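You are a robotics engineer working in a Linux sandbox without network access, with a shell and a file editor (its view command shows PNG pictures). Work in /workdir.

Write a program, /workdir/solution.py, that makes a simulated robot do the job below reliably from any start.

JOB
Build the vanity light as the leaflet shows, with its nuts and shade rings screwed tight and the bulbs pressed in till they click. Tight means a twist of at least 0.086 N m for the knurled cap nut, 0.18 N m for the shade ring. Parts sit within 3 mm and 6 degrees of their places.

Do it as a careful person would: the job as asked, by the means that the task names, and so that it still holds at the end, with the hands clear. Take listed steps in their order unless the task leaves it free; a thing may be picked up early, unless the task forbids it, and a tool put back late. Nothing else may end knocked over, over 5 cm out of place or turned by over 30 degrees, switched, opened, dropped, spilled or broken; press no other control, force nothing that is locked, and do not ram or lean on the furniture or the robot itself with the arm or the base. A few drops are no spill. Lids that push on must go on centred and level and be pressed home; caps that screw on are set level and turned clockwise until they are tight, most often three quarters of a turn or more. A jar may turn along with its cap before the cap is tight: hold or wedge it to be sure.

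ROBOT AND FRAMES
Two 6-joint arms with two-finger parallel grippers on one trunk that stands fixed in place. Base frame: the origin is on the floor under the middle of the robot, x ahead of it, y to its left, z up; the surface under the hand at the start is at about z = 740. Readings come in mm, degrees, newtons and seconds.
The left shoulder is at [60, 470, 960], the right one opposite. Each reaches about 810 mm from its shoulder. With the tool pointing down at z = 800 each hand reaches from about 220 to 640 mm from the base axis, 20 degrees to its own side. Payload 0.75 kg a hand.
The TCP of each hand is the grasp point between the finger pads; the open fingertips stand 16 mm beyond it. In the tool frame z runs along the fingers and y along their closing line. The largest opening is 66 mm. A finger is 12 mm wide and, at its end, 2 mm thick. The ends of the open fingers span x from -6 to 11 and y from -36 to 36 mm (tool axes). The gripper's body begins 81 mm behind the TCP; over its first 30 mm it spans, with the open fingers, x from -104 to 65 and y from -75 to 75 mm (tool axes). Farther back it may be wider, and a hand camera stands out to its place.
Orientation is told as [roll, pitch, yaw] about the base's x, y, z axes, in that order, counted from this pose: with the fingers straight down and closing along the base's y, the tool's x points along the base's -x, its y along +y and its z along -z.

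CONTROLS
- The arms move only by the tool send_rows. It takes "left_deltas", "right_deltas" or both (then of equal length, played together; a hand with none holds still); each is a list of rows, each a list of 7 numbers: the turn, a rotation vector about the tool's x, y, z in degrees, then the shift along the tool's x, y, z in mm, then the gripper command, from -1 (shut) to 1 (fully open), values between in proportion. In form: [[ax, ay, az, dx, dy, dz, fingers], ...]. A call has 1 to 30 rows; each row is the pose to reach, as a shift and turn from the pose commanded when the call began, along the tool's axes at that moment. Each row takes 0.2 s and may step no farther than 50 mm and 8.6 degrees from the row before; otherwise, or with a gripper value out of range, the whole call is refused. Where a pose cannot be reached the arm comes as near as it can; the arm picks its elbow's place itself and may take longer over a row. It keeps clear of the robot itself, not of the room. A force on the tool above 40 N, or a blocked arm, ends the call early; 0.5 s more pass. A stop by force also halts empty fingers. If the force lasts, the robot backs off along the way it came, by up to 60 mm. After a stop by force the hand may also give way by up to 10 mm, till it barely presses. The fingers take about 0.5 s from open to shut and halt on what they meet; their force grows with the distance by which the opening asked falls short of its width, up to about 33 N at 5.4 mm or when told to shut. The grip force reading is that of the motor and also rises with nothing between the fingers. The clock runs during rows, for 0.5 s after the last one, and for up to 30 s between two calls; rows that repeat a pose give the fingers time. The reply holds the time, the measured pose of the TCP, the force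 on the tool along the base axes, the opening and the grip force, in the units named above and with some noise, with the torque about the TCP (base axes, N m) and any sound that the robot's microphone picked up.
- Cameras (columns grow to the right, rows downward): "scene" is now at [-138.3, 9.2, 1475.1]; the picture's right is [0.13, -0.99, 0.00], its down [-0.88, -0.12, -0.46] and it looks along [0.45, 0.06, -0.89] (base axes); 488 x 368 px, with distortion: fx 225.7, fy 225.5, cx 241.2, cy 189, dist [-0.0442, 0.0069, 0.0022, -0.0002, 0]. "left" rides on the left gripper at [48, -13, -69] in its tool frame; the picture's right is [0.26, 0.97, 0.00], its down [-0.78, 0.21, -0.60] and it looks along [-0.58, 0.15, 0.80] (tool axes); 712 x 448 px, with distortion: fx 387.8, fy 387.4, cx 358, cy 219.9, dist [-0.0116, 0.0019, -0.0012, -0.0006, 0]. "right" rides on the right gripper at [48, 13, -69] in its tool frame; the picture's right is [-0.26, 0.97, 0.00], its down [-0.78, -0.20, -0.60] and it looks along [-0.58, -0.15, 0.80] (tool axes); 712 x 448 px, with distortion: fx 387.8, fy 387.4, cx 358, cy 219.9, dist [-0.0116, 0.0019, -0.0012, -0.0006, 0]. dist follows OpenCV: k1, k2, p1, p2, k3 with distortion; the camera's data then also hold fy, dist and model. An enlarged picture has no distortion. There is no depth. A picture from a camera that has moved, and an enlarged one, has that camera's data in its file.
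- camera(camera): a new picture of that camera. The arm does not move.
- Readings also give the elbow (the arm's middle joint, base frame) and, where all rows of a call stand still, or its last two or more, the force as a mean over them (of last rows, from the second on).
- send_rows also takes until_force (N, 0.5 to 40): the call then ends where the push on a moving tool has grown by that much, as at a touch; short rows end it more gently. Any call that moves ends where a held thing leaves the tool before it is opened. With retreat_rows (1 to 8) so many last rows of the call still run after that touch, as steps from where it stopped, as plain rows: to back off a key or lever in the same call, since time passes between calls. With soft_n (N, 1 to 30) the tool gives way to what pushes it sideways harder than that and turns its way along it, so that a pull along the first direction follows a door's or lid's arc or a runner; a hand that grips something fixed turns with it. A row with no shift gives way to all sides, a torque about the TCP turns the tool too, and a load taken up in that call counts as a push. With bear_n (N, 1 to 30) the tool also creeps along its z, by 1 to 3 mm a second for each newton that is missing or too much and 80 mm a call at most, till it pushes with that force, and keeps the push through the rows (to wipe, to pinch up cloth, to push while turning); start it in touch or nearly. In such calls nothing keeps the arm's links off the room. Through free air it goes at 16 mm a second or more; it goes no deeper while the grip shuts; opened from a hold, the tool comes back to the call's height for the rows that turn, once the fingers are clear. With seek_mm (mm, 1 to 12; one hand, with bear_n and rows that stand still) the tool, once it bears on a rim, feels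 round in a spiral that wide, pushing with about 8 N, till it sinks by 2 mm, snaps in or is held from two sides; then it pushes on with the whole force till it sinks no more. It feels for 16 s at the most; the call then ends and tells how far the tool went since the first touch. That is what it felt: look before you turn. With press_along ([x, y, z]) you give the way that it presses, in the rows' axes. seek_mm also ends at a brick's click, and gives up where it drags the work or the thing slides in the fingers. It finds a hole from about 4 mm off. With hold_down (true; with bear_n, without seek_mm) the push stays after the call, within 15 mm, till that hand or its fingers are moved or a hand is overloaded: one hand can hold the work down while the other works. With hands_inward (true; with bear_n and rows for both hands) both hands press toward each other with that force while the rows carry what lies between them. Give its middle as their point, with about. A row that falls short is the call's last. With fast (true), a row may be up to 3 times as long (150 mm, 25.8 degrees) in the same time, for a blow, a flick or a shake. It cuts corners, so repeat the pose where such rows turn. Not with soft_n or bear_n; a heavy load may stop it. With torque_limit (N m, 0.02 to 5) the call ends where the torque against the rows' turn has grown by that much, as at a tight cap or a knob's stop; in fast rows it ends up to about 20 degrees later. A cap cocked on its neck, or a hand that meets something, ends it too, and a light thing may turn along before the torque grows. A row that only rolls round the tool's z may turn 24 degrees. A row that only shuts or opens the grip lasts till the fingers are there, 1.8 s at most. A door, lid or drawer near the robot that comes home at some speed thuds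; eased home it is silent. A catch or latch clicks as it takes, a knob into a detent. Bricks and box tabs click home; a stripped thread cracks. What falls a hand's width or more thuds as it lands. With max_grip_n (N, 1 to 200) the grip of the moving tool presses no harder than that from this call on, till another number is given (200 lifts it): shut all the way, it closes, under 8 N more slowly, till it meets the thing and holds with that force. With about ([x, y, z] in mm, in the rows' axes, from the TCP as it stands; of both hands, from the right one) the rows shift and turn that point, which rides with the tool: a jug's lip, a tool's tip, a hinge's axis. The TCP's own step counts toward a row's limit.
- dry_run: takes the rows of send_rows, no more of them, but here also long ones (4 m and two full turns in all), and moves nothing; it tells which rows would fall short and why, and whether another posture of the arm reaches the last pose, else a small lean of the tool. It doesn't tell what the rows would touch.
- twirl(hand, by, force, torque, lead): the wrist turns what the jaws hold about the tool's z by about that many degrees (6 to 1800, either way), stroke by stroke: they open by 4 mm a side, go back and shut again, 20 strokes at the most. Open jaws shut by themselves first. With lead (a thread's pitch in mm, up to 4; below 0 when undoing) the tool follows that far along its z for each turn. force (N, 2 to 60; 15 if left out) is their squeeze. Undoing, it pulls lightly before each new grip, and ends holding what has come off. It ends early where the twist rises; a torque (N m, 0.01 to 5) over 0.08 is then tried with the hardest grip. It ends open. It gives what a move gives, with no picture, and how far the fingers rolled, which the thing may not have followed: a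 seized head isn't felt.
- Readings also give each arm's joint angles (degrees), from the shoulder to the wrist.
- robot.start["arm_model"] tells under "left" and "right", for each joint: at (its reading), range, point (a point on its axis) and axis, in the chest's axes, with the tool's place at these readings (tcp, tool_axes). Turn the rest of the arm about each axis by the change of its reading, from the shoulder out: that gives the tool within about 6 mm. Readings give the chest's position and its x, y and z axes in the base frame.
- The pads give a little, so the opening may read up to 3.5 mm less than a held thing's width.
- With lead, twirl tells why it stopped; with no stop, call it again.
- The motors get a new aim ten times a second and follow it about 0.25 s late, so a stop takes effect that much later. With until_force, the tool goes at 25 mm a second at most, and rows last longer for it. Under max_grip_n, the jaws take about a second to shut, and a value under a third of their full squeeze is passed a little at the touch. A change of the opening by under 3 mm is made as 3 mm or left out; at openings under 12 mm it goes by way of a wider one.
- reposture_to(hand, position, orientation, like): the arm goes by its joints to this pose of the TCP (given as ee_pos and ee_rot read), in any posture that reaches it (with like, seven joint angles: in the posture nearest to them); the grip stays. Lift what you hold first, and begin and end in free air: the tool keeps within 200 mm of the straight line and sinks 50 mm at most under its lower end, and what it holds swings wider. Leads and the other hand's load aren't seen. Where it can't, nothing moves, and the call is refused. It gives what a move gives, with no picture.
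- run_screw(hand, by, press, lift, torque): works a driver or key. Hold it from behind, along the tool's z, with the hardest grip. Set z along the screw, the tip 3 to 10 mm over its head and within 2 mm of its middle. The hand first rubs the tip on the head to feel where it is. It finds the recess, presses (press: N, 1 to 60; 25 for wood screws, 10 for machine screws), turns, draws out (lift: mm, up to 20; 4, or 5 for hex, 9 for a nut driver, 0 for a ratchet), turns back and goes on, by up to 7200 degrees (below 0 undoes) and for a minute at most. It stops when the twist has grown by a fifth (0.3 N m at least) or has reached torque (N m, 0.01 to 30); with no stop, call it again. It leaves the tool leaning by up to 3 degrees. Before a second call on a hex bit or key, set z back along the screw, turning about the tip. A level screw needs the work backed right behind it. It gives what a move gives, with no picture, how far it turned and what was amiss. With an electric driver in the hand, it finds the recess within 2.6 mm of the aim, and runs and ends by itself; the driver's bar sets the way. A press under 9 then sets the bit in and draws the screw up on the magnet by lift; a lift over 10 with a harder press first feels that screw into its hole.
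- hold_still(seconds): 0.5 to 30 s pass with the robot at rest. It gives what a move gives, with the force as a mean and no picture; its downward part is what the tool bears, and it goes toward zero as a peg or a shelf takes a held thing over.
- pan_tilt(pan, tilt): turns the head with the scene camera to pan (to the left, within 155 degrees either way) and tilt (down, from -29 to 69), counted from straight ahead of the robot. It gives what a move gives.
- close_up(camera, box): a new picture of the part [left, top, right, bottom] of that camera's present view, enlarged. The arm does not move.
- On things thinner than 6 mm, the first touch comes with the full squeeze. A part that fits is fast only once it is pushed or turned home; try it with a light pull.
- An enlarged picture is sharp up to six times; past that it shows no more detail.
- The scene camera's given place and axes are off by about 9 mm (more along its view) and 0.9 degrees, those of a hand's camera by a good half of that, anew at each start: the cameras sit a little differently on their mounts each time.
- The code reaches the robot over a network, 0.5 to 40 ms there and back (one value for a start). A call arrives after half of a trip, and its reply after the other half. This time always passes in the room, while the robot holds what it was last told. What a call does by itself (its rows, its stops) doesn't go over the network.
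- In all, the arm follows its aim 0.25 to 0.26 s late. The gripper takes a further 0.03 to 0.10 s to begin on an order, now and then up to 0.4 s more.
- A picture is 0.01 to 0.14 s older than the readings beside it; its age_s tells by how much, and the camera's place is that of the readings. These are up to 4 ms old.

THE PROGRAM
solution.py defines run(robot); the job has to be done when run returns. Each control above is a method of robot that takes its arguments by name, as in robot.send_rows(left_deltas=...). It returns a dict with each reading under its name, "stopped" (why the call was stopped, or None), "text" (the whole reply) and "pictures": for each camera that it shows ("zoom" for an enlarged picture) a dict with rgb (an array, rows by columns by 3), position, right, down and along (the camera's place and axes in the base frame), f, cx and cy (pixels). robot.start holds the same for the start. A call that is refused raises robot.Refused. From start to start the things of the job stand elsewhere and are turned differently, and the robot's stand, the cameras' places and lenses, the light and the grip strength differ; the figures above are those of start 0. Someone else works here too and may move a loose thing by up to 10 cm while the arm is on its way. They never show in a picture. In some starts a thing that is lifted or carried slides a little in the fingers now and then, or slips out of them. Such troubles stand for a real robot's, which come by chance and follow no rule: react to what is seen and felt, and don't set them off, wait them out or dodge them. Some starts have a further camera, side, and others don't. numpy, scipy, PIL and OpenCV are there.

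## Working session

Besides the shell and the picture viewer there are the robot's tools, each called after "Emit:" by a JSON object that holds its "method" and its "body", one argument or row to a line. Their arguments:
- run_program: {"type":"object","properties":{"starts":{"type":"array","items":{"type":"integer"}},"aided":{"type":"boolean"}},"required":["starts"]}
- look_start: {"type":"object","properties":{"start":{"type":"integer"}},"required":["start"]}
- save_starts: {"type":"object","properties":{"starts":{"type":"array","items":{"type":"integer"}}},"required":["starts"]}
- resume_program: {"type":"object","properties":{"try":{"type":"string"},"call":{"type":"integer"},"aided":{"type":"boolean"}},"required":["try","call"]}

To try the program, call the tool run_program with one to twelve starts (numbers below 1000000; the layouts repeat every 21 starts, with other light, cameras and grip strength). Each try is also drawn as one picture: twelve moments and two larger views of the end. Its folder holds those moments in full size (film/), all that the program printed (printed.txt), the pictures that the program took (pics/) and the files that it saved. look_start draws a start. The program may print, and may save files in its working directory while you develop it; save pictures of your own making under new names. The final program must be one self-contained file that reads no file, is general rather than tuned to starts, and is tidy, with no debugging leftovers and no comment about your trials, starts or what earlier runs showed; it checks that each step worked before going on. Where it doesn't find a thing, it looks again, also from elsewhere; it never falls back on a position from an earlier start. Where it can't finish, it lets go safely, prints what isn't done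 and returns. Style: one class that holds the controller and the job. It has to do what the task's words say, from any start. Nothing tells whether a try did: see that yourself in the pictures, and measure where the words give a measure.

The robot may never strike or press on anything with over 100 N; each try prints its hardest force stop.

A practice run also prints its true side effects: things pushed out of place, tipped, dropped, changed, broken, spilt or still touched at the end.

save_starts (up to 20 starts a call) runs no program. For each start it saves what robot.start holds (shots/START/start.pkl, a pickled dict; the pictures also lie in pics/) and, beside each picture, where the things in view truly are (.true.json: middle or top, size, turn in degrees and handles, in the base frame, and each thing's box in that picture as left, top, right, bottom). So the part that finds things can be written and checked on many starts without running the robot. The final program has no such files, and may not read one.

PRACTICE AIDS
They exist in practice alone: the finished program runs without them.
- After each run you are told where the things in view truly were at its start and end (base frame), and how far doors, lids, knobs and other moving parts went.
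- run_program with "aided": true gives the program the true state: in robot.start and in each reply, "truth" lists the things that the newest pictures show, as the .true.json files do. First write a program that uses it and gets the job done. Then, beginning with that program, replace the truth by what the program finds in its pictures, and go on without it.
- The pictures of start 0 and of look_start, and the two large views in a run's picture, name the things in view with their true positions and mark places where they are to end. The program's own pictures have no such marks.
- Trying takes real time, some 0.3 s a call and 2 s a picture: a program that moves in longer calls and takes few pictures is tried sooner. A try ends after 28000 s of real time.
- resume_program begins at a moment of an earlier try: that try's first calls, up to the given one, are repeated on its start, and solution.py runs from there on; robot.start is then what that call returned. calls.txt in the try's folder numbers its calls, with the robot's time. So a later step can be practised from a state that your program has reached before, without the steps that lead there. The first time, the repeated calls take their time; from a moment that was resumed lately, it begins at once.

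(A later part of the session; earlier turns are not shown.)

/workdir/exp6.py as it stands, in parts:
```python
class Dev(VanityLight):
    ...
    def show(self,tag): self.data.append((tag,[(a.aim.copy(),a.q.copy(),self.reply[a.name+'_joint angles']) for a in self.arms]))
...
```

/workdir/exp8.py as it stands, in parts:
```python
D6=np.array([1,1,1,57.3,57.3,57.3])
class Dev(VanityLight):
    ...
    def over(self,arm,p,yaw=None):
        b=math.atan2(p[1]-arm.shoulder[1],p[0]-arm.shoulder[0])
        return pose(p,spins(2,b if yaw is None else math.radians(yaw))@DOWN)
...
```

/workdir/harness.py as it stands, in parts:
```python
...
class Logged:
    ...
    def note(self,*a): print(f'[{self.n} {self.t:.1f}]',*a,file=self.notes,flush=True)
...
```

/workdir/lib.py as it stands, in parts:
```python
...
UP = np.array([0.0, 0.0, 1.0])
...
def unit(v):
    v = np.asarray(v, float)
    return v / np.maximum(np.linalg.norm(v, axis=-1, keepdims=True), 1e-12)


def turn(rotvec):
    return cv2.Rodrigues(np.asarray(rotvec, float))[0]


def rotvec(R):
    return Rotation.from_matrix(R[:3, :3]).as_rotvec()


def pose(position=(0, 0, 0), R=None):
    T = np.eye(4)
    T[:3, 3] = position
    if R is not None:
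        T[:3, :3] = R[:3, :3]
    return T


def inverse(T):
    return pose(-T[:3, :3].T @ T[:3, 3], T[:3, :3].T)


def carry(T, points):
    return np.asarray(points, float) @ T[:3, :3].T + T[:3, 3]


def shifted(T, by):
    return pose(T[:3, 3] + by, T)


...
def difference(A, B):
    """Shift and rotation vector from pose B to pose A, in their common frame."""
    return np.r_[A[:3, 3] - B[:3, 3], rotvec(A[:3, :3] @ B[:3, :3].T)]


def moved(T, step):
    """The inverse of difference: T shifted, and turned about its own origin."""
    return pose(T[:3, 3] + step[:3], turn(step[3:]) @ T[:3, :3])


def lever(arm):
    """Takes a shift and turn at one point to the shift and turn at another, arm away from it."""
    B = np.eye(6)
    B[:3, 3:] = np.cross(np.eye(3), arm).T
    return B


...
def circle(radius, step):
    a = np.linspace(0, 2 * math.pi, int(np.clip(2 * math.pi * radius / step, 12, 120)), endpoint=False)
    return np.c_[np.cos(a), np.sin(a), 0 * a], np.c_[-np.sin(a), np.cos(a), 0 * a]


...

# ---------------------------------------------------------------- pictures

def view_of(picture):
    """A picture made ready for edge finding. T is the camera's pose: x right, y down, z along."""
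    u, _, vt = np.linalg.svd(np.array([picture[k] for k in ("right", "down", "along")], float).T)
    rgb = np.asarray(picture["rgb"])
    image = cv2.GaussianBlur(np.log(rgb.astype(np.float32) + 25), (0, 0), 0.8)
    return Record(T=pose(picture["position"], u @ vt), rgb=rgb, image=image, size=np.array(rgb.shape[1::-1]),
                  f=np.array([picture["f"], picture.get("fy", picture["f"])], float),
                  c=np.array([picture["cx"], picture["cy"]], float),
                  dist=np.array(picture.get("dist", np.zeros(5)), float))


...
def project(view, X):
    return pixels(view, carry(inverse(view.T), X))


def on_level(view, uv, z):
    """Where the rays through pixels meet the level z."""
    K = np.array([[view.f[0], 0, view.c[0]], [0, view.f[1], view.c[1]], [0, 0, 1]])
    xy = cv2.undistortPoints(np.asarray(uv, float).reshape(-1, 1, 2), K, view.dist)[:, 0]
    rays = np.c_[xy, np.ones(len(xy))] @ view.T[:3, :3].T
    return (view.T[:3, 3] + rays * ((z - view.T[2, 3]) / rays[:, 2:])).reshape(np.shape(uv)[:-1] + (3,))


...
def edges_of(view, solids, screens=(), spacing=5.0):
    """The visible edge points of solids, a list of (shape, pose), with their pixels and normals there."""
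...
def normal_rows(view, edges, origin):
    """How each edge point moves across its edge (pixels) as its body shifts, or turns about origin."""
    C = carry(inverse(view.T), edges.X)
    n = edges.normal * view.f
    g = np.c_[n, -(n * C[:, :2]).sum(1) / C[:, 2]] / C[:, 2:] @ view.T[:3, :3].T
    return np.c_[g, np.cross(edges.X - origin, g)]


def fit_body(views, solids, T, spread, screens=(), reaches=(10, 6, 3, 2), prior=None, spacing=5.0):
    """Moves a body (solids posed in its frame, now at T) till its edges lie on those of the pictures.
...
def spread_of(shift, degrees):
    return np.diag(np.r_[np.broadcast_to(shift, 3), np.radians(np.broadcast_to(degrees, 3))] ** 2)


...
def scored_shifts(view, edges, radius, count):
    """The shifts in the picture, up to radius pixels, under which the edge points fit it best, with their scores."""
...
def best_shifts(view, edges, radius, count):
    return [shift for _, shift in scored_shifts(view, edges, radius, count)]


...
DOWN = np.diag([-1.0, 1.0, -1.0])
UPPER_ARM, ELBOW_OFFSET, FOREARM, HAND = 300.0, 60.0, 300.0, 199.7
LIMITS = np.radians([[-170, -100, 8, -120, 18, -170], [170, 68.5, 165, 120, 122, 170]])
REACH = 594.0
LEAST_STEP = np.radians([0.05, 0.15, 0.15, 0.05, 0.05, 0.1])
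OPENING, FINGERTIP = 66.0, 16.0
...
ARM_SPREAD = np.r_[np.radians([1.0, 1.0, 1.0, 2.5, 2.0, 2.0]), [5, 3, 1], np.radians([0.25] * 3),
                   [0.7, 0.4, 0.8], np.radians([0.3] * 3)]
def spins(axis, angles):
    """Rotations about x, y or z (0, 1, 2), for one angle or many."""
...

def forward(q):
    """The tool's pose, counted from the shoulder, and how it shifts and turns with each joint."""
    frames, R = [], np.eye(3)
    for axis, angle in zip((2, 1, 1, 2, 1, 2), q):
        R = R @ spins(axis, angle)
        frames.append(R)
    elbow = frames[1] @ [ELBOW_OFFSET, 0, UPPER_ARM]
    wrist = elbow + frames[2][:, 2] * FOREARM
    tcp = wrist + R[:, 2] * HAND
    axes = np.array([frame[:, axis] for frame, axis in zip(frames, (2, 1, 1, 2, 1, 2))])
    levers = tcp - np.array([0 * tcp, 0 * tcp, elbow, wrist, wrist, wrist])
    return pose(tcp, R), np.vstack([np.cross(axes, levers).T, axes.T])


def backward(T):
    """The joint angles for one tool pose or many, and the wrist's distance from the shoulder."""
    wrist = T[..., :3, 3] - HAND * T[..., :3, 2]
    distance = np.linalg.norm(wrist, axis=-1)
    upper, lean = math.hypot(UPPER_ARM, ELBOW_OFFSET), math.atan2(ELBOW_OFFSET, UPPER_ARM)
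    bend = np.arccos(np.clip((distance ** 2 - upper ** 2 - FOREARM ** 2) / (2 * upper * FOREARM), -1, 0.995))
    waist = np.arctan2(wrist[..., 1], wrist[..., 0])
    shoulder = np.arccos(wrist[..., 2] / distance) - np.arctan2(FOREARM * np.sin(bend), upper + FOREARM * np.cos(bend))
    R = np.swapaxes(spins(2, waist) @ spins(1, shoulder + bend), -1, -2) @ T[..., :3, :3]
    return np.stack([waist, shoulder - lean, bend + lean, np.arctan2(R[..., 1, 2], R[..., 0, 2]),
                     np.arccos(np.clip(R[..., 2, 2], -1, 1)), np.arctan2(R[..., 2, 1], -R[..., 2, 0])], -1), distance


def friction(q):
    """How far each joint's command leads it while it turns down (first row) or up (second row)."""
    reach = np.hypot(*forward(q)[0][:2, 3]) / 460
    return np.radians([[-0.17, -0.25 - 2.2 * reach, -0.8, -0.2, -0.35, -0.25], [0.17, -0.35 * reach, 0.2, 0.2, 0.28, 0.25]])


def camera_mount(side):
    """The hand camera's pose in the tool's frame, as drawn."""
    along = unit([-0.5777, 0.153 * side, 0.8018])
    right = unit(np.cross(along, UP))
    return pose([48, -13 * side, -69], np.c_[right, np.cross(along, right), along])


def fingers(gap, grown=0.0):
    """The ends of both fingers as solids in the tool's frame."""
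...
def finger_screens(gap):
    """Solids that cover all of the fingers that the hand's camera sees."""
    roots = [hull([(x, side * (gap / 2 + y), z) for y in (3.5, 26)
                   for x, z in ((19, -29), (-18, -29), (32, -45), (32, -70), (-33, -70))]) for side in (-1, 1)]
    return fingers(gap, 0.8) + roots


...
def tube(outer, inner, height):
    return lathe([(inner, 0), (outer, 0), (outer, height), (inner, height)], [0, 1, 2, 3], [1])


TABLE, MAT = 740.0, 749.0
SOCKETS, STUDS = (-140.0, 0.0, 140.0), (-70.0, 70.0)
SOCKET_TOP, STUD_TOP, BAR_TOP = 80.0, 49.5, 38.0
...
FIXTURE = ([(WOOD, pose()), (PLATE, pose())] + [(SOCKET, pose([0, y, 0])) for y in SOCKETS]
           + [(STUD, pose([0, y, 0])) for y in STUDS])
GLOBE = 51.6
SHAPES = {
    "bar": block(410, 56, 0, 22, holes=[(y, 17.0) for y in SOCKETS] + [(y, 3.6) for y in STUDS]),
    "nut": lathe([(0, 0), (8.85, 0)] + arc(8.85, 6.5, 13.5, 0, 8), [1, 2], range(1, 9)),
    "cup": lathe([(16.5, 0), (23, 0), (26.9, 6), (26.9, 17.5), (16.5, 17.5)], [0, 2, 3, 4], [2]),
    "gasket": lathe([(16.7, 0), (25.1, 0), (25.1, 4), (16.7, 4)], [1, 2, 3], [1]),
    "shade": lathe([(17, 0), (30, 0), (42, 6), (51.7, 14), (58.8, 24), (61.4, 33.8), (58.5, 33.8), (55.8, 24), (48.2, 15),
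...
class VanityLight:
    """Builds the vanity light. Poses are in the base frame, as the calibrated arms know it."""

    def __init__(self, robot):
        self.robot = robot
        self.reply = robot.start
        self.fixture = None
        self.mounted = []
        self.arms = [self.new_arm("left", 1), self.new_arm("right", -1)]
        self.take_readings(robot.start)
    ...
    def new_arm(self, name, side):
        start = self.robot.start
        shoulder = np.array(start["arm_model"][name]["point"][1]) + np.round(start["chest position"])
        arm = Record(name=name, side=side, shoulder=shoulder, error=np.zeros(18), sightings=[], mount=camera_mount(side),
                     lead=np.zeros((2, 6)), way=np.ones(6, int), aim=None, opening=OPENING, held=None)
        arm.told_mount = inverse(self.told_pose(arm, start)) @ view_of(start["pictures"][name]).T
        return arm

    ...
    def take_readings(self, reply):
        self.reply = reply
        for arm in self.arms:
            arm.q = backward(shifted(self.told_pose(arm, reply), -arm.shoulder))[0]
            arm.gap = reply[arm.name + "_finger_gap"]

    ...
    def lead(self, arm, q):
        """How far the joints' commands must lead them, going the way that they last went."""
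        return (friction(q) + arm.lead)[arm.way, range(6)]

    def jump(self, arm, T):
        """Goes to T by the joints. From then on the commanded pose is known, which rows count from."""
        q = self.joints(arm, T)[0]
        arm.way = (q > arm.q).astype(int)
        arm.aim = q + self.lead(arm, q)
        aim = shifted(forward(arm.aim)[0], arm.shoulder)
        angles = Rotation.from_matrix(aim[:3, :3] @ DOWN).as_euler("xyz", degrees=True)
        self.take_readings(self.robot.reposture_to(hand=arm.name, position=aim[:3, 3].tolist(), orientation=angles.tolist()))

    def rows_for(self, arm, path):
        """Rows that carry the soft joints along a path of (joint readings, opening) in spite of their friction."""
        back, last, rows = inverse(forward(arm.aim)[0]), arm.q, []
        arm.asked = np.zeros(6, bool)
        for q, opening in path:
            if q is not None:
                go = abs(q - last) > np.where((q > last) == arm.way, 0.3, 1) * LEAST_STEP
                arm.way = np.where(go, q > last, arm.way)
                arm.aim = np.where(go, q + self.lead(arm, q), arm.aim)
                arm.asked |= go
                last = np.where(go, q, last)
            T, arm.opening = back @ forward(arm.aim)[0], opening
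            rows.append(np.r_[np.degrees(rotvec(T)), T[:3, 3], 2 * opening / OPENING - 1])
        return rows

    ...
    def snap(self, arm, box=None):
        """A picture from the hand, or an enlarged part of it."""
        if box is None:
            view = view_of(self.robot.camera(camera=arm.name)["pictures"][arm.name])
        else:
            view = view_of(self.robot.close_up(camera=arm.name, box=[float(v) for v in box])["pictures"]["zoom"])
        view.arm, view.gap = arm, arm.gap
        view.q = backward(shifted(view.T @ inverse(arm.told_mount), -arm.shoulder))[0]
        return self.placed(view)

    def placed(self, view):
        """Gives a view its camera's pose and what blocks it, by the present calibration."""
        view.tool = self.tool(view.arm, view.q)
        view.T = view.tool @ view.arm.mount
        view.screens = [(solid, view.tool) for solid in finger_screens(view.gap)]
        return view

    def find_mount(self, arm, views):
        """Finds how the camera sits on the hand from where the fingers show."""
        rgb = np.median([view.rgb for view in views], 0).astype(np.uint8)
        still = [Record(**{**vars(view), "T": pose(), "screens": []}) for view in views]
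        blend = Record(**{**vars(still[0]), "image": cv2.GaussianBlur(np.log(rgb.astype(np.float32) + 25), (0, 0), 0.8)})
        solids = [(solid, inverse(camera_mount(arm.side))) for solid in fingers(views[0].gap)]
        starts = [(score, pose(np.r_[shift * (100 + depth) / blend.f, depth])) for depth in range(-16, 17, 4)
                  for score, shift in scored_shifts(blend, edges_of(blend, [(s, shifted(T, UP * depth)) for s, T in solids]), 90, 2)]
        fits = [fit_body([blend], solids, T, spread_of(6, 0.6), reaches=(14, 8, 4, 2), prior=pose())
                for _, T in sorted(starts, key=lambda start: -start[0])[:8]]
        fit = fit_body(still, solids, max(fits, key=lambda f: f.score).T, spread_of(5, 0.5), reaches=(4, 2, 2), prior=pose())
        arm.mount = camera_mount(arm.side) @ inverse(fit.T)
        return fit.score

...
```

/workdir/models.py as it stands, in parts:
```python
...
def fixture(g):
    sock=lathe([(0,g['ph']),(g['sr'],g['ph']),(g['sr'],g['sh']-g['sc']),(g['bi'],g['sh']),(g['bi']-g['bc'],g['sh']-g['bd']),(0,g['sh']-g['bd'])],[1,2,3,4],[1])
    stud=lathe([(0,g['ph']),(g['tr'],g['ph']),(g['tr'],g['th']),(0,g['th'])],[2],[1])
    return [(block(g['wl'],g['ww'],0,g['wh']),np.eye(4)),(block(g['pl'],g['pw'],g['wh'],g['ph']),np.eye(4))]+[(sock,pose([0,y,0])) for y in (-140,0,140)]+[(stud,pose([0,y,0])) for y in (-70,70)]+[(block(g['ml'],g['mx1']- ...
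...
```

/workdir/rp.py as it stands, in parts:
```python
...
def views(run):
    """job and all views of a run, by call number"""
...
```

View /workdir/m1.png

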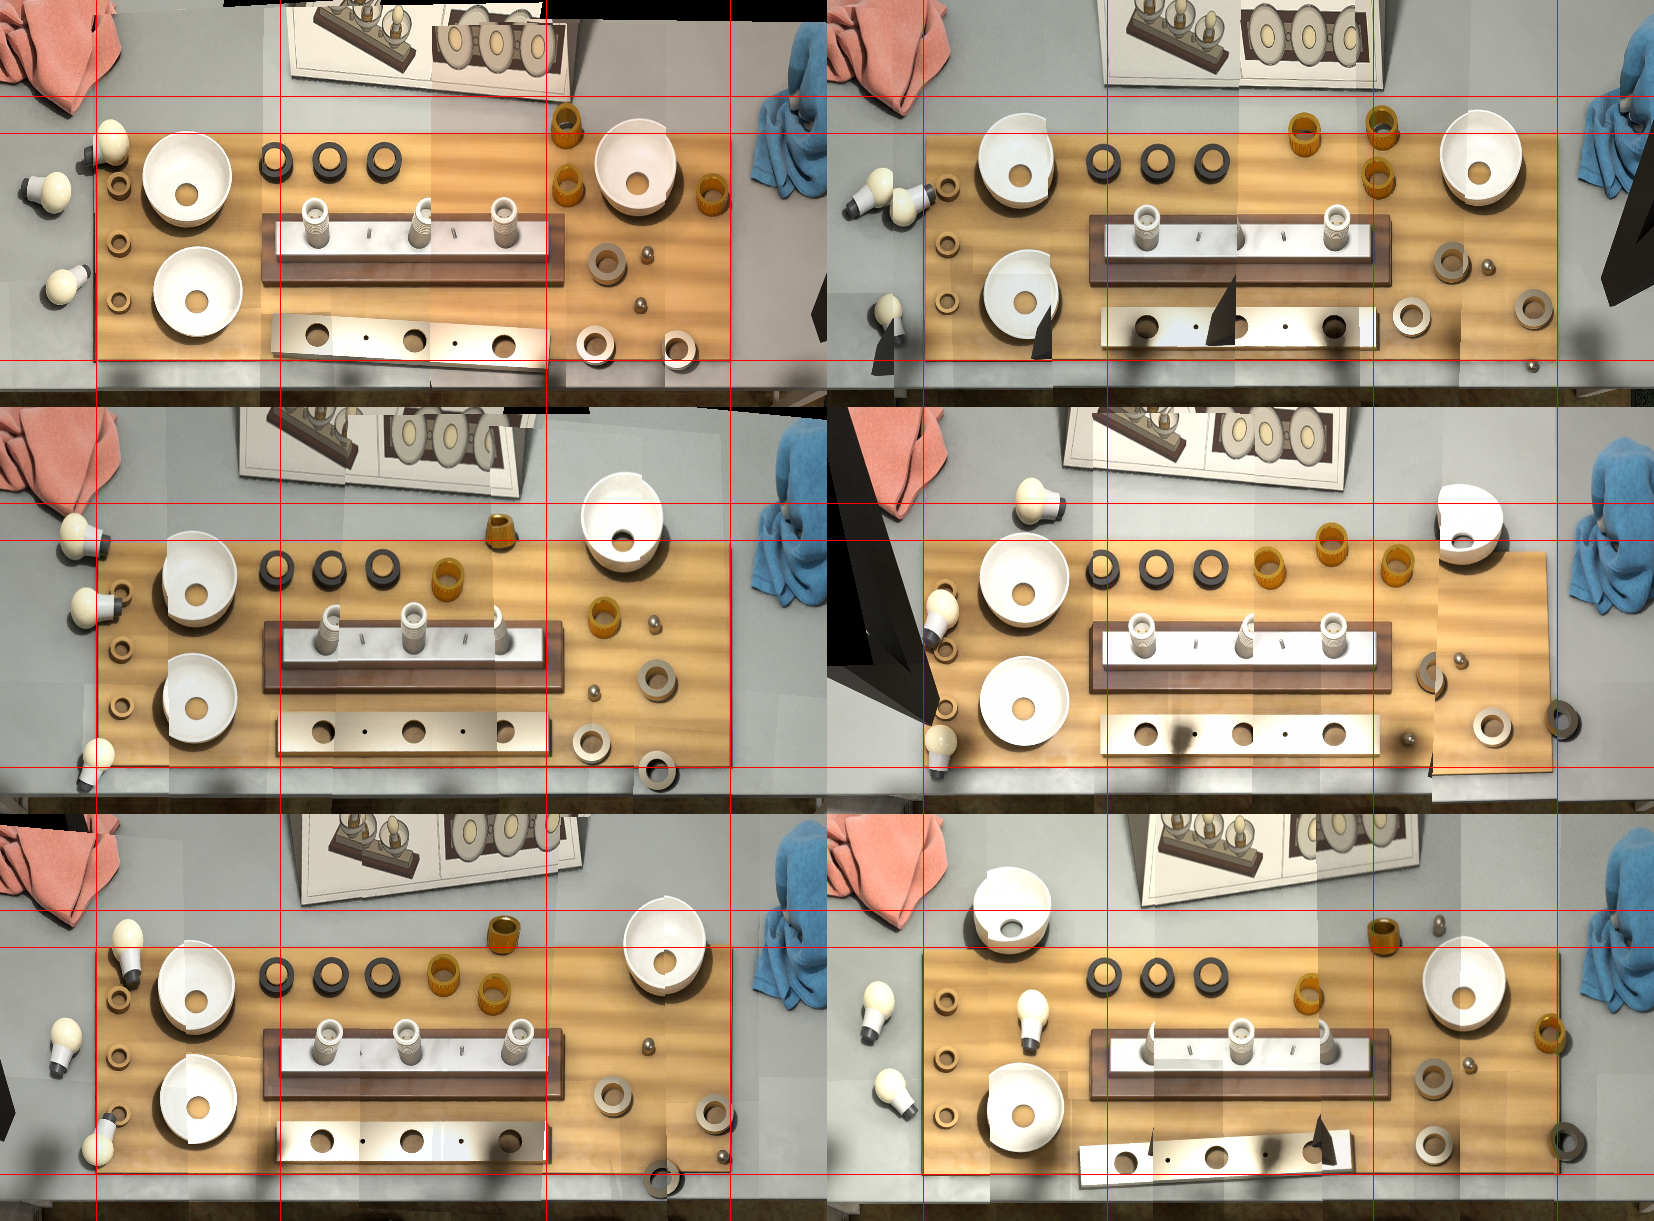

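```bash
cd /workdir && mkdir -p old && cp -r src old/src_a && cp lib.py old/lib_a.py && python3 - <<'EOF'
s=open('src/arms.py').read()
a=s.index("def forward(q):"); b=s.index("def backward(T):")
s=s[:a]+'''def forward(q):
    """The tool's pose, counted from the shoulder, for one set of joint angles or many."""
    upper = spins(2, q[..., 0]) @ spins(1, q[..., 1])
    fore = upper @ spins(1, q[..., 2])
    T = np.tile(np.eye(4), q.shape[:-1] + (1, 1))
    T[..., :3, :3] = fore @ spins(2, q[..., 3]) @ spins(1, q[..., 4]) @ spins(2, q[..., 5])
    T[..., :3, 3] = upper @ [ELBOW_OFFSET, 0, UPPER_ARM] + FOREARM * fore[..., 2] + HAND * T[..., :3, 2]
    return T


def jacobian(q):
    """How the tool shifts and turns with each joint."""
    frames, R = [], np.eye(3)
    for axis, angle in zip((2, 1, 1, 2, 1, 2), q):
        R = R @ spins(axis, angle)
        frames.append(R)
    elbow = frames[1] @ [ELBOW_OFFSET, 0, UPPER_ARM]
    wrist = elbow + frames[2][:, 2] * FOREARM
    axes = np.array([frame[:, axis] for frame, axis in zip(frames, (2, 1, 1, 2, 1, 2))])
    levers = wrist + R[:, 2] * HAND - np.array([0 * wrist, 0 * wrist, elbow, wrist, wrist, wrist])
    return np.vstack([np.cross(axes, levers).T, axes.T])


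'''+s[b:]
s=s.replace("forward(q)[0][:2, 3]","forward(q)[:2, 3]").replace("REACH = 594.0","REACH = 597.0")
s+='''

def finger_points(gap):
    """Points along the edges of both fingers, in the tool's frame."""
    tip, knuckle, root = ([(x, gap / 2 + y, z) for x in xs for y in ys] for xs, ys, z in (
        ((-0.8, 9.2), (0, 1.65), 16), ((-16.5, 18.2), (4.4, 21.6), -29), ((-33, 32), (4.4, 26), -70)))
    points = np.r_[np.linspace(tip, knuckle, 6), np.linspace(knuckle, root, 3)[1:]].reshape(-1, 3)
    return np.r_[points, points * [1, -1, 1]]


def box_points(xs, ys, zs, step):
    """A grid of points that fills a box."""
    spans = [np.linspace(low, high, math.ceil((high - low) / step) + 1) for low, high in (xs, ys, zs)]
    return np.stack(np.meshgrid(*spans, indexing="ij"), -1).reshape(-1, 3)


# The finger rail, the camera, the motor's housing and the wrist.
BODY = np.r_[box_points((-22, 22), (-75, 75), (-106, -81), 25), box_points((38, 63), (-24, 24), (-113, -63), 25),
             box_points((-104, -54), (-25, 25), (-148, -98), 25), box_points((-35, 35), (-35, 35), (-200, -130), 35)]
'''
open('src/arms.py','w').write(s)

s=open('src/things.py').read()
s+='''STAND = tube(17.5, 11.5, 14)
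PEG = tube(16.2, 0.1, 12)


def skin(shape, step):
    """Points on a shape's surface, or for a box on its top and bottom."""
    if shape.kind == "block":
        low, high = shape.lines.min((0, 1)), shape.lines.max((0, 1))
        return np.concatenate([box_points((low[0], high[0]), (low[1], high[1]), (z, z), step) for z in (low[2], high[2])])
    profile = np.concatenate([np.linspace(p, p + d, math.ceil(np.linalg.norm(d) / step), endpoint=False)
                              for p, d in zip(shape.P, shape.D)])
    return np.concatenate([circle(r, step)[0] * r + UP * z for r, z in profile])


def across(height, pitches, pad=(3.0, FINGERTIP), cost=0.0):
    """Grips across a round part. The point pad (x, z) of the fingers comes to lie at that height of its axis;
    a pitch above zero leans the tool so that its camera is on top."""
    return [Record(T=pose(UP * height, spins(1, math.radians(pitch)) @ DOWN) @ pose([-pad[0], 0, -pad[1]]), cost=cost)
            for pitch in pitches]


def by_wall(radius, height, lean, cost):
    """Grips on the wall of a dish, from outside, with the camera to either side."""
    return [Record(T=pose([radius, 0, height], spins(1, math.radians(lean)) @ spins(2, side * math.pi / 2) @ DOWN)
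                   @ pose([-4, 0, -FINGERTIP]), cost=cost) for side in (1, -1)]


PITCHES = (0, 10, -10, 20, -20, 28, -28, 35, -35, 42, -42, 48, -48)
# In the leaflet's order. posts: where along the fixture the parts go. entry, rest, seat: the heights of a part's
# foot where it meets its post, where it is let go, and where it ends. opening, width: of the fingers.
KINDS = {
    "bar": Record(posts=(0.0,), entry=59.5, rest=16.0, seat=16.0, opening=66, width=55.5,
                  grips=[Record(T=pose(UP * 22, spins(2, math.pi / 2) @ DOWN), cost=0.0)]),
    "nut": Record(posts=STUDS, entry=STUD_TOP, rest=41.0, seat=BAR_TOP, opening=32, width=17.0,
                  grips=across(5, PITCHES) + across(10, PITCHES, cost=1.5)),
    "cup": Record(posts=SOCKETS, entry=SOCKET_TOP, rest=BAR_TOP, seat=BAR_TOP, opening=66, width=52.5, grips=across(9, PITCHES)),
    "gasket": Record(posts=SOCKETS, entry=SOCKET_TOP, rest=62.0, seat=55.5, opening=63, width=49.5,
                     grips=across(2, PITCHES, pad=(3, 12)) + across(0.5, PITCHES[:5], cost=2.5)),
    "shade": Record(posts=SOCKETS, entry=SOCKET_TOP, rest=59.5, seat=59.5, opening=20, width=3.6,
                    grips=by_wall(57.3, 23.7, 18, 0.0) + by_wall(55.2, 21.0, 30, 2.0)),
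    "ring": Record(posts=SOCKETS, entry=SOCKET_TOP, rest=71.0, seat=64.0, opening=59, width=44.3, grips=across(8, PITCHES)),
    "bulb": Record(posts=SOCKETS, entry=SOCKET_TOP, rest=71.0, seat=68.2, opening=58, width=44.0,
                   grips=across(GLOBE, (0, -10, -20, -30, -37, -44, -51, -58, -65), pad=(3, 8))
                   + across(GLOBE, (30, 40, 50, 60), pad=(3, 8), cost=6.0)),
}
'''
open('src/things.py','w').write(s)
EOF
cat > src/job.py <<'EOF'


class Hitch(Exception):
    """A step went wrong and has to be tried again."""


class VanityLight:
    """Builds the vanity light. Poses are in the base frame, as the calibrated arms know it."""

    def __init__(self, robot):
        self.robot = robot
        self.arms = [self.new_arm("left", 1), self.new_arm("right", -1)]
        self.take_readings(robot.start)
        self.fixture = self.mat = None
        self.doubt = np.diag(np.r_[ARM_SPREAD, ARM_SPREAD, 100, 100, 0.3] ** 2)
        self.parts = []
        self.slots = [Record(kind=kind, y=y, part=None, done=False) for kind in KINDS for y in KINDS[kind].posts]

    # ------------------------------------------------------------ where the arms are

    def new_arm(self, name, side):
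        start = self.robot.start
        shoulder = np.array(start["arm_model"][name]["point"][1]) + np.round(start["chest position"])
        arm = Record(name=name, side=side, shoulder=shoulder, error=np.zeros(18), mount=camera_mount(side),
                     lead=np.zeros((2, 6)), way=np.ones(6, int), aim=None, sure=False, opening=OPENING,
                     held=None, parked=False)
        arm.told_mount = inverse(self.told_pose(arm, start)) @ view_of(start["pictures"][name]).T
        return arm

    @staticmethod
    def told_pose(arm, reply):
        R = Rotation.from_euler("xyz", reply[arm.name + "_ee_rot"], degrees=True).as_matrix()
        return pose(reply[arm.name + "_ee_pos"], R @ DOWN)

    def take_readings(self, reply):
        self.reply = reply
        for arm in self.arms:
            arm.q = backward(shifted(self.told_pose(arm, reply), -arm.shoulder))[0]
            arm.gap = reply[arm.name + "_finger_gap"]
            if reply["stopped"] or arm.aim is None:
                arm.aim, arm.sure = arm.q, False

    @staticmethod
    def tool(arm, q=None):
        """The pose of the fingers at the joint readings q (one set or many), or at the present ones."""
        e = arm.error
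        return pose(arm.shoulder + e[6:9], turn(e[9:12])) @ forward((arm.q if q is None else q) + e[:6]) @ moved(pose(), e[12:])

    @staticmethod
    def joints(arm, T):
        """The inverse of tool(), with the wrist's distance from the shoulder."""
        e = arm.error
        q, distance = backward(inverse(pose(arm.shoulder + e[6:9], turn(e[9:12]))) @ T @ inverse(moved(pose(), e[12:])))
        return q - e[:6], distance

    def sighting_model(self, view):
        """How the fixture, as a view shows it, moves with the unknowns (both arms' errors, the fixture's place),
        and the scatter that they do not explain."""
        arm, p = view.arm, view.tool[:3, 3]
        first, out = 18 * (arm.side < 0), lever(self.fixture[:3, 3] - p)
        J = np.zeros((6, 39))
        J[:, first:first + 18] = out @ np.hstack([jacobian(view.q + arm.error[:6]), lever(p - arm.shoulder),
                                                  np.kron(np.eye(2), view.tool[:3, :3])])
        J[[0, 1, 5], [36, 37, 38]] = -1
        return J, out @ spread_of([0.35, 0.35, 0.7], 0.15) @ out.T

    def unsettle_fixture(self, shift, degrees):
        """The fixture stands loose; after a touch its place is less sure."""
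        self.doubt[36:, 36:] += np.diag([shift, shift, math.radians(degrees)]) ** 2

    def calibrate(self, view, fit):
        """A Kalman step: corrects the arm's errors and the fixture's place by a fit of the fixture."""
        J, scatter = self.sighting_model(view)
        scatter = scatter + 2 * np.linalg.inv(fit.information + 1e-6 * np.eye(6))
        miss = difference(self.fixture, fit.T)
        self.doubt[:36, :36] += np.diag(np.kron([view.arm.side > 0, view.arm.side < 0], 0.03 * ARM_SPREAD) ** 2)
        surprise = miss @ np.linalg.solve(J @ self.doubt @ J.T + scatter, miss)
        if surprise > 25:
            self.unsettle_fixture(max(5.0, np.linalg.norm(miss[:2])), max(1.0, abs(math.degrees(miss[5]))))
        gain = self.doubt @ J.T @ np.linalg.inv(J @ self.doubt @ J.T + scatter)
        step = gain @ miss
        self.doubt -= gain @ J @ self.doubt
        self.doubt = (self.doubt + self.doubt.T) / 2
        for k, arm in enumerate(self.arms):
            arm.error = arm.error + step[18 * k:18 * k + 18]
        self.note('    calib %.2f n%d chi %.0f' % (fit.score, fit.count, surprise), difference(fit.T @ inverse(self.fixture) @ view.tool, view.tool) * D6, 'fixture', step[36:] * [1, 1, 57.3])  #dbg
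        self.fixture = moved(self.fixture, np.r_[step[36:38], 0, 0, 0, step[38]])
        self.placed(view)

    # ------------------------------------------------------------ moving

    def lead(self, arm, q):
        """How far the joints' commands must lead them, going the way that they last went."""
        return (friction(q) + arm.lead)[arm.way, range(6)]

    def jump(self, arm, T):
        """Goes to T by the joints. From then on the commanded pose is known, which rows count from."""
        q = self.joints(arm, T)[0]
        arm.way = (q > arm.q).astype(int)
        arm.aim, arm.sure = q + self.lead(arm, q), True
        aim = shifted(forward(arm.aim), arm.shoulder)
        angles = Rotation.from_matrix(aim[:3, :3] @ DOWN).as_euler("xyz", degrees=True)
        self.take_readings(self.robot.reposture_to(hand=arm.name, position=aim[:3, 3].tolist(), orientation=angles.tolist()))

    def rows_for(self, arm, path):
        """Rows that carry the soft joints along a path of (joint readings, opening) in spite of their friction."""
        back, last, rows = inverse(forward(arm.aim)), arm.q, []
        arm.asked = np.zeros(6, bool)
        for q, opening in path:
            if q is not None:
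                go = abs(q - last) > np.where((q > last) == arm.way, 0.3, 1) * LEAST_STEP
                arm.way = np.where(go, q > last, arm.way)
                arm.aim = np.where(go, q + self.lead(arm, q), arm.aim)
                arm.asked |= go
                last = np.where(go, q, last)
            T, arm.opening = back @ forward(arm.aim), arm.opening if opening is None else opening
            rows.append(np.r_[np.degrees(rotvec(T)), T[:3, 3], 2 * arm.opening / OPENING - 1])
        return rows

    def follow(self, *moves, free=True, **options):
        """Plays paths, given as pairs of arm and path, together. A move through free air must run to its end,
        and teaches the joints' friction."""
        length = max(len(path) for _, path in moves)
        for first in range(0, length, 30):
            rows = {arm.name + "_deltas": np.array(self.rows_for(arm, (path + [(None, None)] * length)[first:min(first + 30, length)]))
                    for arm, path in moves}
            pace = {"fast": True} if any(map(too_long, rows.values())) else {}
            self.take_readings(self.robot.send_rows(**{k: v.tolist() for k, v in rows.items()}, **pace, **options))
            if self.reply["stopped"]:
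                if free:
                    raise Hitch("a move was stopped: " + self.reply["stopped"])
                return
        for arm, _ in moves:
            if free and arm.sure and self.joints(arm, self.tool(arm))[1] < 550:
                surprise = np.clip(arm.aim - arm.q - self.lead(arm, arm.q), -0.006, 0.006)
                arm.lead[arm.way, range(6)] += 0.15 * surprise * arm.asked

    def paced(self, arm, joints, pace=1.0, ease=True):
        """A path of evenly paced rows along a chain of joint readings, easing out at its end."""
        T = self.tool(arm, joints)
        turns = Rotation.from_matrix(np.swapaxes(T[:-1, :3, :3], 1, 2) @ T[1:, :3, :3]).magnitude()
        times = np.max([np.linalg.norm(np.diff(T[:, :3, 3], axis=0), axis=1) / 60, turns / 0.33,
                        abs(np.diff(joints, axis=0)).max(1) / 0.4], 0) / pace
        times = np.r_[0, np.cumsum(times + 1e-6)]
        end = times[-1] - ease * min(0.2, 0.3 * times[-1])
        at = np.r_[np.linspace(0, end, math.ceil(end) + 1)[1:], [times[-1]] * ease]
        return [(q, None) for q in np.transpose([np.interp(at, times, angles) for angles in joints.T])]

    def straight(self, arm, *poses, pace=1.0, ease=True):
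        """A path in straight lines through poses. A first row takes up the joints' slack, so that the tool
        sets out the right way."""
        poses = [self.tool(arm)] + list(poses)
        chain = [moved(a, difference(b, a) * t) for a, b in zip(poses, poses[1:]) for t in (0.25, 0.5, 0.75, 1)]
        joints = self.joints(arm, np.array(poses[:1] + chain))[0]
        slack = np.clip(joints[1] - arm.q, -1.1 * LEAST_STEP, 1.1 * LEAST_STEP)
        turns_back = (slack[1] > 0) != arm.way[1]
        return [(arm.q + slack, None)] * int(turns_back) + self.paced(arm, joints, pace, ease)

    def go(self, arm, *poses, pace=1.0, **options):
        self.follow((arm, self.straight(arm, *poses, pace=pace)), **options)

    def grip(self, arm, opening, **options):
        self.follow((arm, [(None, opening)]), **options)

    def raised(self, arm, T, height):
        """The joints for T raised by that much, and drawn in if it would be out of reach."""
        wrist = T[:3, 3] - HAND * T[:3, 2] + UP * height - arm.shoulder
        shift = UP * height - unit(wrist) * max(np.linalg.norm(wrist) - 585, 0) * (height > 0)
        return np.clip(self.joints(arm, shifted(T, shift))[0], *LIMITS) if height else self.joints(arm, T)[0]

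    def fly(self, arm, T, opening=None, first=()):
        """Goes to T in an arc that keeps the hand and its load clear of everything, after the path first."""
        for other in self.arms:
            if other is not arm and not other.parked:
                other.parked = arm.parked = True
                self.fly(other, self.parking(other))
                other.parked = True
        arm.parked = False
        q = next((q for q, _ in reversed(first) if q is not None), arm.q)
        points = np.r_[BODY, finger_points(max(arm.gap, opening or 0))]
        if arm.held:
            points = np.r_[points, carry(arm.held.T, skin(SHAPES[arm.held.part.kind], 14))]
        ground, heights = self.relief().wide, (0, 30, 60, 100, 160)
        ups, downs = ([self.raised(arm, P, height) for height in heights] for P in (self.tool(arm, q), T))
        ways = self.tool(arm, np.linspace(np.array(ups)[:, None], np.array(downs)[None], 18))
        want = np.maximum(overlap(ground, ways, points) + 25, 0)
        cost = want.max(0) + want.mean(0) + 0.04 * np.add.outer(heights, heights)
        up, down = np.unravel_index(np.argmin(cost), cost.shape)
        stops = [q, ups[up], downs[down], downs[0]]
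        legs = self.paced(arm, np.concatenate([np.linspace(a, b, 6) for a, b in zip(stops, stops[1:])]))
        path = list(first) + [(q, opening) for q, _ in legs]
        if not arm.sure:
            self.follow((arm, path[:-1]))
            self.jump(arm, T)
        else:
            self.follow((arm, path))

    @staticmethod
    def parking(arm):
        return pose(arm.shoulder + [290, 0, 20], DOWN)

    def settle(self, arm, goal, point, within, tries=3):
        """Brings a point of the tool's frame to where it lies at the pose goal, most exactly in the level.
        The wrist does the fine part. Returns how far off the point still is in the level."""
        for attempt in range(tries + 1):
            T = self.tool(arm)
            miss = difference(goal @ pose(point), T @ pose(point))
            off = np.linalg.norm(miss[:2])
            self.note('    settle', miss * D6)  #dbg
            if off < within * (1 + 0.15 * attempt) and abs(miss[2]) < 2.8 or attempt == tries:
                return off
            J = lever(T[:3, :3] @ point) @ jacobian(arm.q + arm.error[:6])
            weight = 1 / np.array([0.1, 0.1, 1.3, 0.012, 0.012, 0.012])
            for joints in ([3, 4], [0, 4], [3, 4, 5], [0, 3, 4, 5], [0, 1, 3, 4, 5], [0, 2, 3, 4, 5], [0, 1, 2, 3, 4, 5]):
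                step = np.zeros(6)
                step[joints] = np.linalg.lstsq(weight[:, None] * J[:, joints], weight * miss, rcond=None)[0]
                if np.linalg.norm(weight * (miss - J @ step)) < 1.8:
                    break
            self.follow((arm, [(arm.q + step, None)]))
EOF
cat > src/look.py <<'EOF'

    # ------------------------------------------------------------ looking

    def snap(self, arm, box=None):
        """A picture from the hand, or an enlarged part of it."""
        if box is None:
            view = view_of(self.robot.camera(camera=arm.name)["pictures"][arm.name])
        else:
            view = view_of(self.robot.close_up(camera=arm.name, box=[float(v) for v in box])["pictures"]["zoom"])
        view.arm, view.gap = arm, arm.gap
        view.q = backward(shifted(view.T @ inverse(arm.told_mount), -arm.shoulder))[0]
        return self.placed(view)

    def placed(self, view):
        """Gives a view its camera's pose and what blocks it, by the present calibration."""
        view.tool = self.tool(view.arm, view.q)
        view.T = view.tool @ view.arm.mount
        view.screens = [(solid, view.tool) for solid in finger_screens(view.gap)]
        return view

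    def find_mount(self, arm, views):
        """Finds how the camera sits on the hand from where the fingers show."""
        rgb = np.median([view.rgb for view in views], 0).astype(np.uint8)
        still = [Record(**{**vars(view), "T": pose(), "screens": []}) for view in views]
        blend = Record(**{**vars(still[0]), "image": smoothed(rgb)})
        solids = [(solid, inverse(camera_mount(arm.side))) for solid in fingers(views[0].gap)]
        starts = [(score, pose(np.r_[shift * (100 + depth) / blend.f, depth])) for depth in range(-16, 17, 4)
                  for score, shift in scored_shifts(blend, edges_of(blend, [(s, shifted(T, UP * depth)) for s, T in solids]), 90, 2)]
        fits = [fit_body([blend], solids, T, spread_of(6, 0.6), reaches=(14, 8, 4, 2), prior=pose())
                for _, T in sorted(starts, key=lambda start: -start[0])[:8]]
        fit = fit_body(still, solids, max(fits, key=lambda f: f.score).T, spread_of(5, 0.5), reaches=(4, 2, 2), prior=pose())
        arm.mount = camera_mount(arm.side) @ inverse(fit.T)
        return fit.score

    def pose_of(self, part):
        """Where a part is: on the fixture, in a hand or by itself."""
        arm = next((arm for arm in self.arms if arm.held and arm.held.part is part), None)
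        return self.tool(arm) @ arm.held.T if arm else self.fixture @ part.T if part.slot else part.T

    def landmarks(self):
        """What shows the fixture's place exactly, in its frame, and the parts that only hide it."""
        rings = [part for part in self.parts if part.slot and part.slot.done and part.kind == "ring"]
        marks = FIXTURE + [(SHAPES["ring"], part.T) for part in rings]
        return marks, [(SHAPES[part.kind], self.pose_of(part)) for part in self.parts if not any(part is r for r in rings)]

    def sight_fixture(self, view):
        """Fits the fixture near where it is expected, and learns from that. Tells whether it was there."""
        marks, screens = self.landmarks()
        J, scatter = self.sighting_model(view)
        spread = 3 * (J @ self.doubt @ J.T + scatter)
        edges = edges_of(view, [(s, self.fixture @ T) for s, T in marks], screens + view.screens, 7)
        if len(edges.X) < 25:
            self.note('    fixture hidden', len(edges.X))  #dbg
            return None
        rows = normal_rows(view, edges, self.fixture[:3, 3])
        radius = float(np.clip(2 * np.sqrt(((rows @ spread) * rows).sum(1)).max(), 8, 70))
        middle = edges.X.mean(0)
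        starts = [self.fixture] + [shifted(self.fixture, on_level(view, project(view, middle) + shift, middle[2]) - middle)
                                   for shift in (best_shifts(view, edges, radius, 2) if radius > 16 else [])]
        fit = max((fit_body([view], marks, T, spread, screens, (12, 8, 4, 2), self.fixture) for T in starts), key=lambda f: f.score)
        if fit.score < 0.42:
            self.note('    fixture not seen %.2f n%d' % (fit.score, fit.count))  #dbg
            return False
        self.calibrate(view, fit)
        return True

    def fit_part(self, views, kind, guesses, spread, radius=0, screens=()):
        """The best fit of a part to views, from each guessed pose and from the likeliest shifts of it."""
        shape, view, fits = SHAPES[kind], views[0], []
        for T in guesses:
            middle = carry(T, shape.middle)
            edges = edges_of(view, [(shape, T)], list(screens) + view.screens)
            shifts = best_shifts(view, edges, radius, 3) if radius and len(edges.X) > 12 else []
            ray = carry(inverse(view.T), middle)
            for shift in shifts or [np.zeros(2)]:
                start = pose(middle + view.T[:3, :2] @ (shift / view.f * ray[2]), T)
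                fits.append(fit_body(views, [(shape, pose(-shape.middle))], start, spread, screens, (12, 8, 4, 2), pose(middle, T)))
        fit = max(fits, key=lambda f: f.score)
        fit.T = fit.T @ pose(-shape.middle)
        return fit

    def sight_load(self, view):
        """Measures how the part lies in the fingers."""
        held = view.arm.held
        kind = held.part.kind
        T, axes = view.tool @ held.T, np.kron(np.eye(2), view.tool[:3, :3])
        spread = axes @ spread_of([2.5, 1.0, 2.5], [2.5, 5, 2.5]) @ axes.T
        guesses = [view.tool @ pose([3, 0, 12], spins(1, angle)) @ pose([-3, 0, -12]) @ held.T for angle in (-0.15, 0.15)]
        fit = self.fit_part([view], kind, [T], spread, 24)
        if fit.score < 0.55:
            fit = max(fit, self.fit_part([view], kind, guesses, spread, 24), key=lambda f: f.score)
        self.note('    load %.2f n%d' % (fit.score, fit.count), difference(inverse(view.tool) @ fit.T, held.T) * D6, 'at', (inverse(view.tool) @ fit.T)[:3, 3], 'gap', view.gap)  #dbg
        if fit.score > 0.3:
            held.T = inverse(view.tool) @ fit.T
        elif kind == "gasket":
            raise Hitch("the gasket is not in the fingers")
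EOF
cat > src/plan.py <<'EOF'

    # ------------------------------------------------------------ planning

    def relief(self, without=None):
        """Height maps of all that stands on the table: one with room for the fingers, one with room for the hand."""
        solids = [(shape, self.fixture @ T) for shape, T in FIXTURE] + [(shape, self.mat @ T) for shape, T in ON_MAT]
        solids += [(SHAPES[part.kind], self.pose_of(part)) for part in self.parts
                   if part is not without and not any(arm.held and arm.held.part is part for arm in self.arms)]
        heights = np.full(MAP_SIZE, TABLE, np.float32)
        for (xs, ys), z in ((MAT_SIDES, MAT), (LEAFLET_SIDES, MAT + 210)):
            corners = carry(self.mat, [(xs[i], ys[j], 0) for i, j in ((0, 0), (0, 1), (1, 1), (1, 0))])
            cv2.fillConvexPoly(heights, np.column_stack(cells(corners)[::-1]).astype(np.int32), z)
        for shape, T in solids:
            if not hasattr(shape, "skin"):
                shape.skin = skin(shape, 3.5)
            X = carry(T, shape.skin)
            np.maximum.at(heights, cells(X), X[:, 2])
        tight, wide = (cv2.dilate(heights, cv2.getStructuringElement(cv2.MORPH_ELLIPSE, (n, n))) for n in (5, 13))
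        return Record(tight=tight, wide=wide)

    def effort(self, arm, poses, opening, ground):
        """How awkward it is for the arm to take the tool through poses (an array: steps, choices, 4, 4).
        The first step is where the work is done."""
        q, distance = self.joints(arm, poses)
        able = ((q > LIMITS[0]) & (q < LIMITS[1])).all((0, -1)) & (distance < REACH).all(0) & (np.ptp(q[..., 5], axis=0) < 1)
        q, distance, poses = q[0, able], distance[:, able], poses[:, able]
        touch = np.maximum(overlap(ground.tight, poses, finger_points(opening)), 0).max(0, initial=0)
        knock = np.maximum(overlap(ground.wide, poses, BODY) + 8, 0).max(0, initial=0)
        lean = np.degrees(np.arccos(np.clip(-poses[0, :, 2, 2], -1, 1)))
        cost = np.full(able.shape, np.inf)
        cost[able] = (np.maximum(distance[0] - 530, 0) ** 2 / 400 + np.maximum(distance.max(0) - 575, 0) / 6 + (lean / 28) ** 2
                      + np.maximum(0.6 - q[:, 4], 0) * 10 + 0.7 * abs(q[:, 3]) + 0.25 * abs(q[:, 5]) + np.maximum(abs(q[:, 5]) - 2.6, 0) * 10
                      + np.where(touch < 14, touch, 4 * touch) + 0.7 * knock + np.maximum(knock - 10, 0) * 3)
        return cost

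    def stances(self, arm, kind, P, grips, ground, rises=None):
        """For each grip, the cost of the best way to hold a part at P, and the part's pose spun for that way.
        The hand comes along its fingers; with rises, it also comes down from those heights."""
        angles = np.radians(np.arange(0, 360, 180 if kind == "bar" else 10))
        spun = np.array([P @ pose(R=R) for R in spins(2, angles)])
        T = (spun[:, None] @ np.array([grip.T for grip in grips])).reshape(-1, 4, 4)
        steps = [T, T @ pose([0, 0, -25]), T @ pose([0, 0, -STAND_OFF])] + [pose(UP * rise) @ T for rise in rises or ()]
        cost = self.effort(arm, np.array(steps), KINDS[kind].opening, ground).reshape(len(angles), -1)
        return cost.min(0), spun[cost.argmin(0)]

    def slot_options(self, arm, kind, grips, ground):
        spec, options = KINDS[kind], []
        for slot in self.slots:
            if slot.kind == kind and slot.part is None:
                cost, poses = self.stances(arm, kind, self.fixture @ pose([0, slot.y, spec.rest]), grips, ground,
                                           [spec.entry - spec.rest + 25])
                options.append(Record(cost=1.3 * cost, poses=poses, slot=slot))
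        return options

    def resting_places(self, kind, arms, ground):
        """Free places on the mat within reach of these arms, as poses of a part that rests there."""
        (x0, x1), (y0, y1) = MAT_SIDES
        X = carry(self.mat, box_points((x0 + 35, x1 - 35), (y0 + 35, y1 - 35), (0, 0), 12))
        room = cv2.distanceTransform((ground.tight < MAT + 2).astype(np.uint8), cv2.DIST_L2, 5)[cells(X)] * CELL
        room = room - {"bulb": 45, "bar": 100}.get(kind, SHAPES[kind].size)
        far = np.array([np.linalg.norm((X - arm.shoulder)[:, :2], axis=1) for arm in arms])
        cost = (np.maximum(abs(far - 400) - 90, 0) ** 2).sum(0) / 2000 + np.maximum(30 - room, 0) / 4 + 1e3 * (room < 6)
        places = []
        while len(places) < (2 if kind == "bulb" else 4) and cost.min() < 100:
            places.append(X[np.argmin(cost)])
            cost[np.linalg.norm(X - places[-1], axis=1) < 50] = np.inf
        if kind == "bulb":
            return [lying("bulb", place, heading) for place in places for heading in np.arange(8) * math.pi / 4]
        return [pose(place, self.mat) for place in places]

    def relay_options(self, arm, kind, grips, ground):
        """Places where the arm can put a part down so that it, or the other arm, takes it from there to a slot."""
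        options, own = [], KINDS[kind].grips
        for taker in self.arms:
            onward = np.min([option.cost for option in self.slot_options(taker, kind, own, ground)], 0) + [g.cost for g in own]
            for P in self.resting_places(kind, (arm, taker), ground) if onward.min() < 40 else ():
                then = (self.stances(taker, kind, P, own, ground)[0] + onward).min()
                if then < 60:
                    cost, poses = self.stances(arm, kind, P, grips, ground, [30])
                    options.append(Record(cost=cost + then + RELAY_COST, poses=poses, slot=None))
        return options

    def cheapest(self, arm, kind, grips, before, ground, beat=np.inf):
        """The best grip and goal, given what each grip has cost before: a slot, or else a place on the way."""
        options = self.slot_options(arm, kind, grips, ground)
        if before.min() + RELAY_COST + 2 < min(beat, min((option.cost + before).min() for option in options)):
            options += self.relay_options(arm, kind, grips, ground)
        option = min(options, key=lambda option: (option.cost + before).min())
        k = np.argmin(option.cost + before)
        return Record(cost=option.cost[k] + before[k], grip=k, goal=option.poses[k], slot=option.slot)

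    def plan_pick(self, kind):
        """Which part of this kind to take next, with which arm and how."""
        grips, choices, best = KINDS[kind].grips, [], Record(cost=np.inf)
        for part in self.parts:
            if part.kind == kind and part.slot is None:
                ground = self.relief(without=part)
                for arm in self.arms:
                    cost, poses = self.stances(arm, kind, part.T, grips, ground)
                    cost = cost + [grip.cost + 3 * sum(failed is grip for failed in part.failed) for grip in grips]
                    choices.append(Record(arm=arm, part=part, cost=cost + 2 * len(part.failed), poses=poses, ground=ground))
        for choice in sorted(choices, key=lambda choice: choice.cost.min()):
            if choice.cost.min() < best.cost:
                way = self.cheapest(choice.arm, kind, grips, choice.cost, choice.ground, best.cost)
                if way.cost < best.cost:
                    best = Record(cost=way.cost, arm=choice.arm, part=choice.part, grip=grips[way.grip], P=choice.poses[way.grip], way=way)
        return best
EOF
cat >> src/things.py <<'EOF'
# The mat and what is fixed on it, from the fixture's place at the start. The leaflet stands behind the mat.
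MAT_SIDES, LEAFLET_SIDES = ((-160, 180), (-475, 475)), ((240, 400), (-270, 270))
ON_MAT = [(STAND, pose([x, 440, 0])) for x in (-75, 10, 95)] + [(PEG, pose([130, y, 0])) for y in (45, 125, 205)]
MAP_CORNER, MAP_SIZE, CELL = np.array([100, -800]), (420, 950), 2.0
STAND_OFF, RELAY_COST = 60.0, 8.0


def cells(X):
    """The cells of the height map that points lie over."""
    return tuple(np.clip(((X[..., k] - MAP_CORNER[k]) / CELL).astype(int), 0, MAP_SIZE[k] - 1) for k in (0, 1))


def overlap(heights, poses, points):
    """For each pose, how deep the lowest of the points that it carries lies in a height map."""
    X = points @ np.swapaxes(poses[..., :3, :3], -1, -2) + poses[..., None, :3, 3]
    return (heights[cells(X)] - X[..., 2]).max(-1)


def lying(kind, place, heading):
    """The pose of a bulb or nut that lies on its side with its middle over a place, its top toward heading."""
    shape = SHAPES[kind]
    R = spins(2, heading) @ spins(1, math.radians(77 if kind == "bulb" else 90))
    low = (shape.P[:, 1] * R[2, 2] - shape.P[:, 0] * abs(R[2, 0])).min()
    return pose(place - R @ shape.middle * [1, 1, 0] - UP * low, R)
EOF
python3 - <<'EOF'
s=open('/workdir/src/vision.py').read()
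s=s.replace('''def view_of(picture):''','''def smoothed(rgb):
    return cv2.GaussianBlur(np.log(rgb.astype(np.float32) + 25), (0, 0), 0.8)


def view_of(picture):''').replace('''    image = cv2.GaussianBlur(np.log(rgb.astype(np.float32) + 25), (0, 0), 0.8)
''','').replace("rgb=rgb, image=image,","rgb=rgb, image=smoothed(rgb),")
open('/workdir/src/vision.py','w').write(s)
EOF
```

```text
(no output)
```

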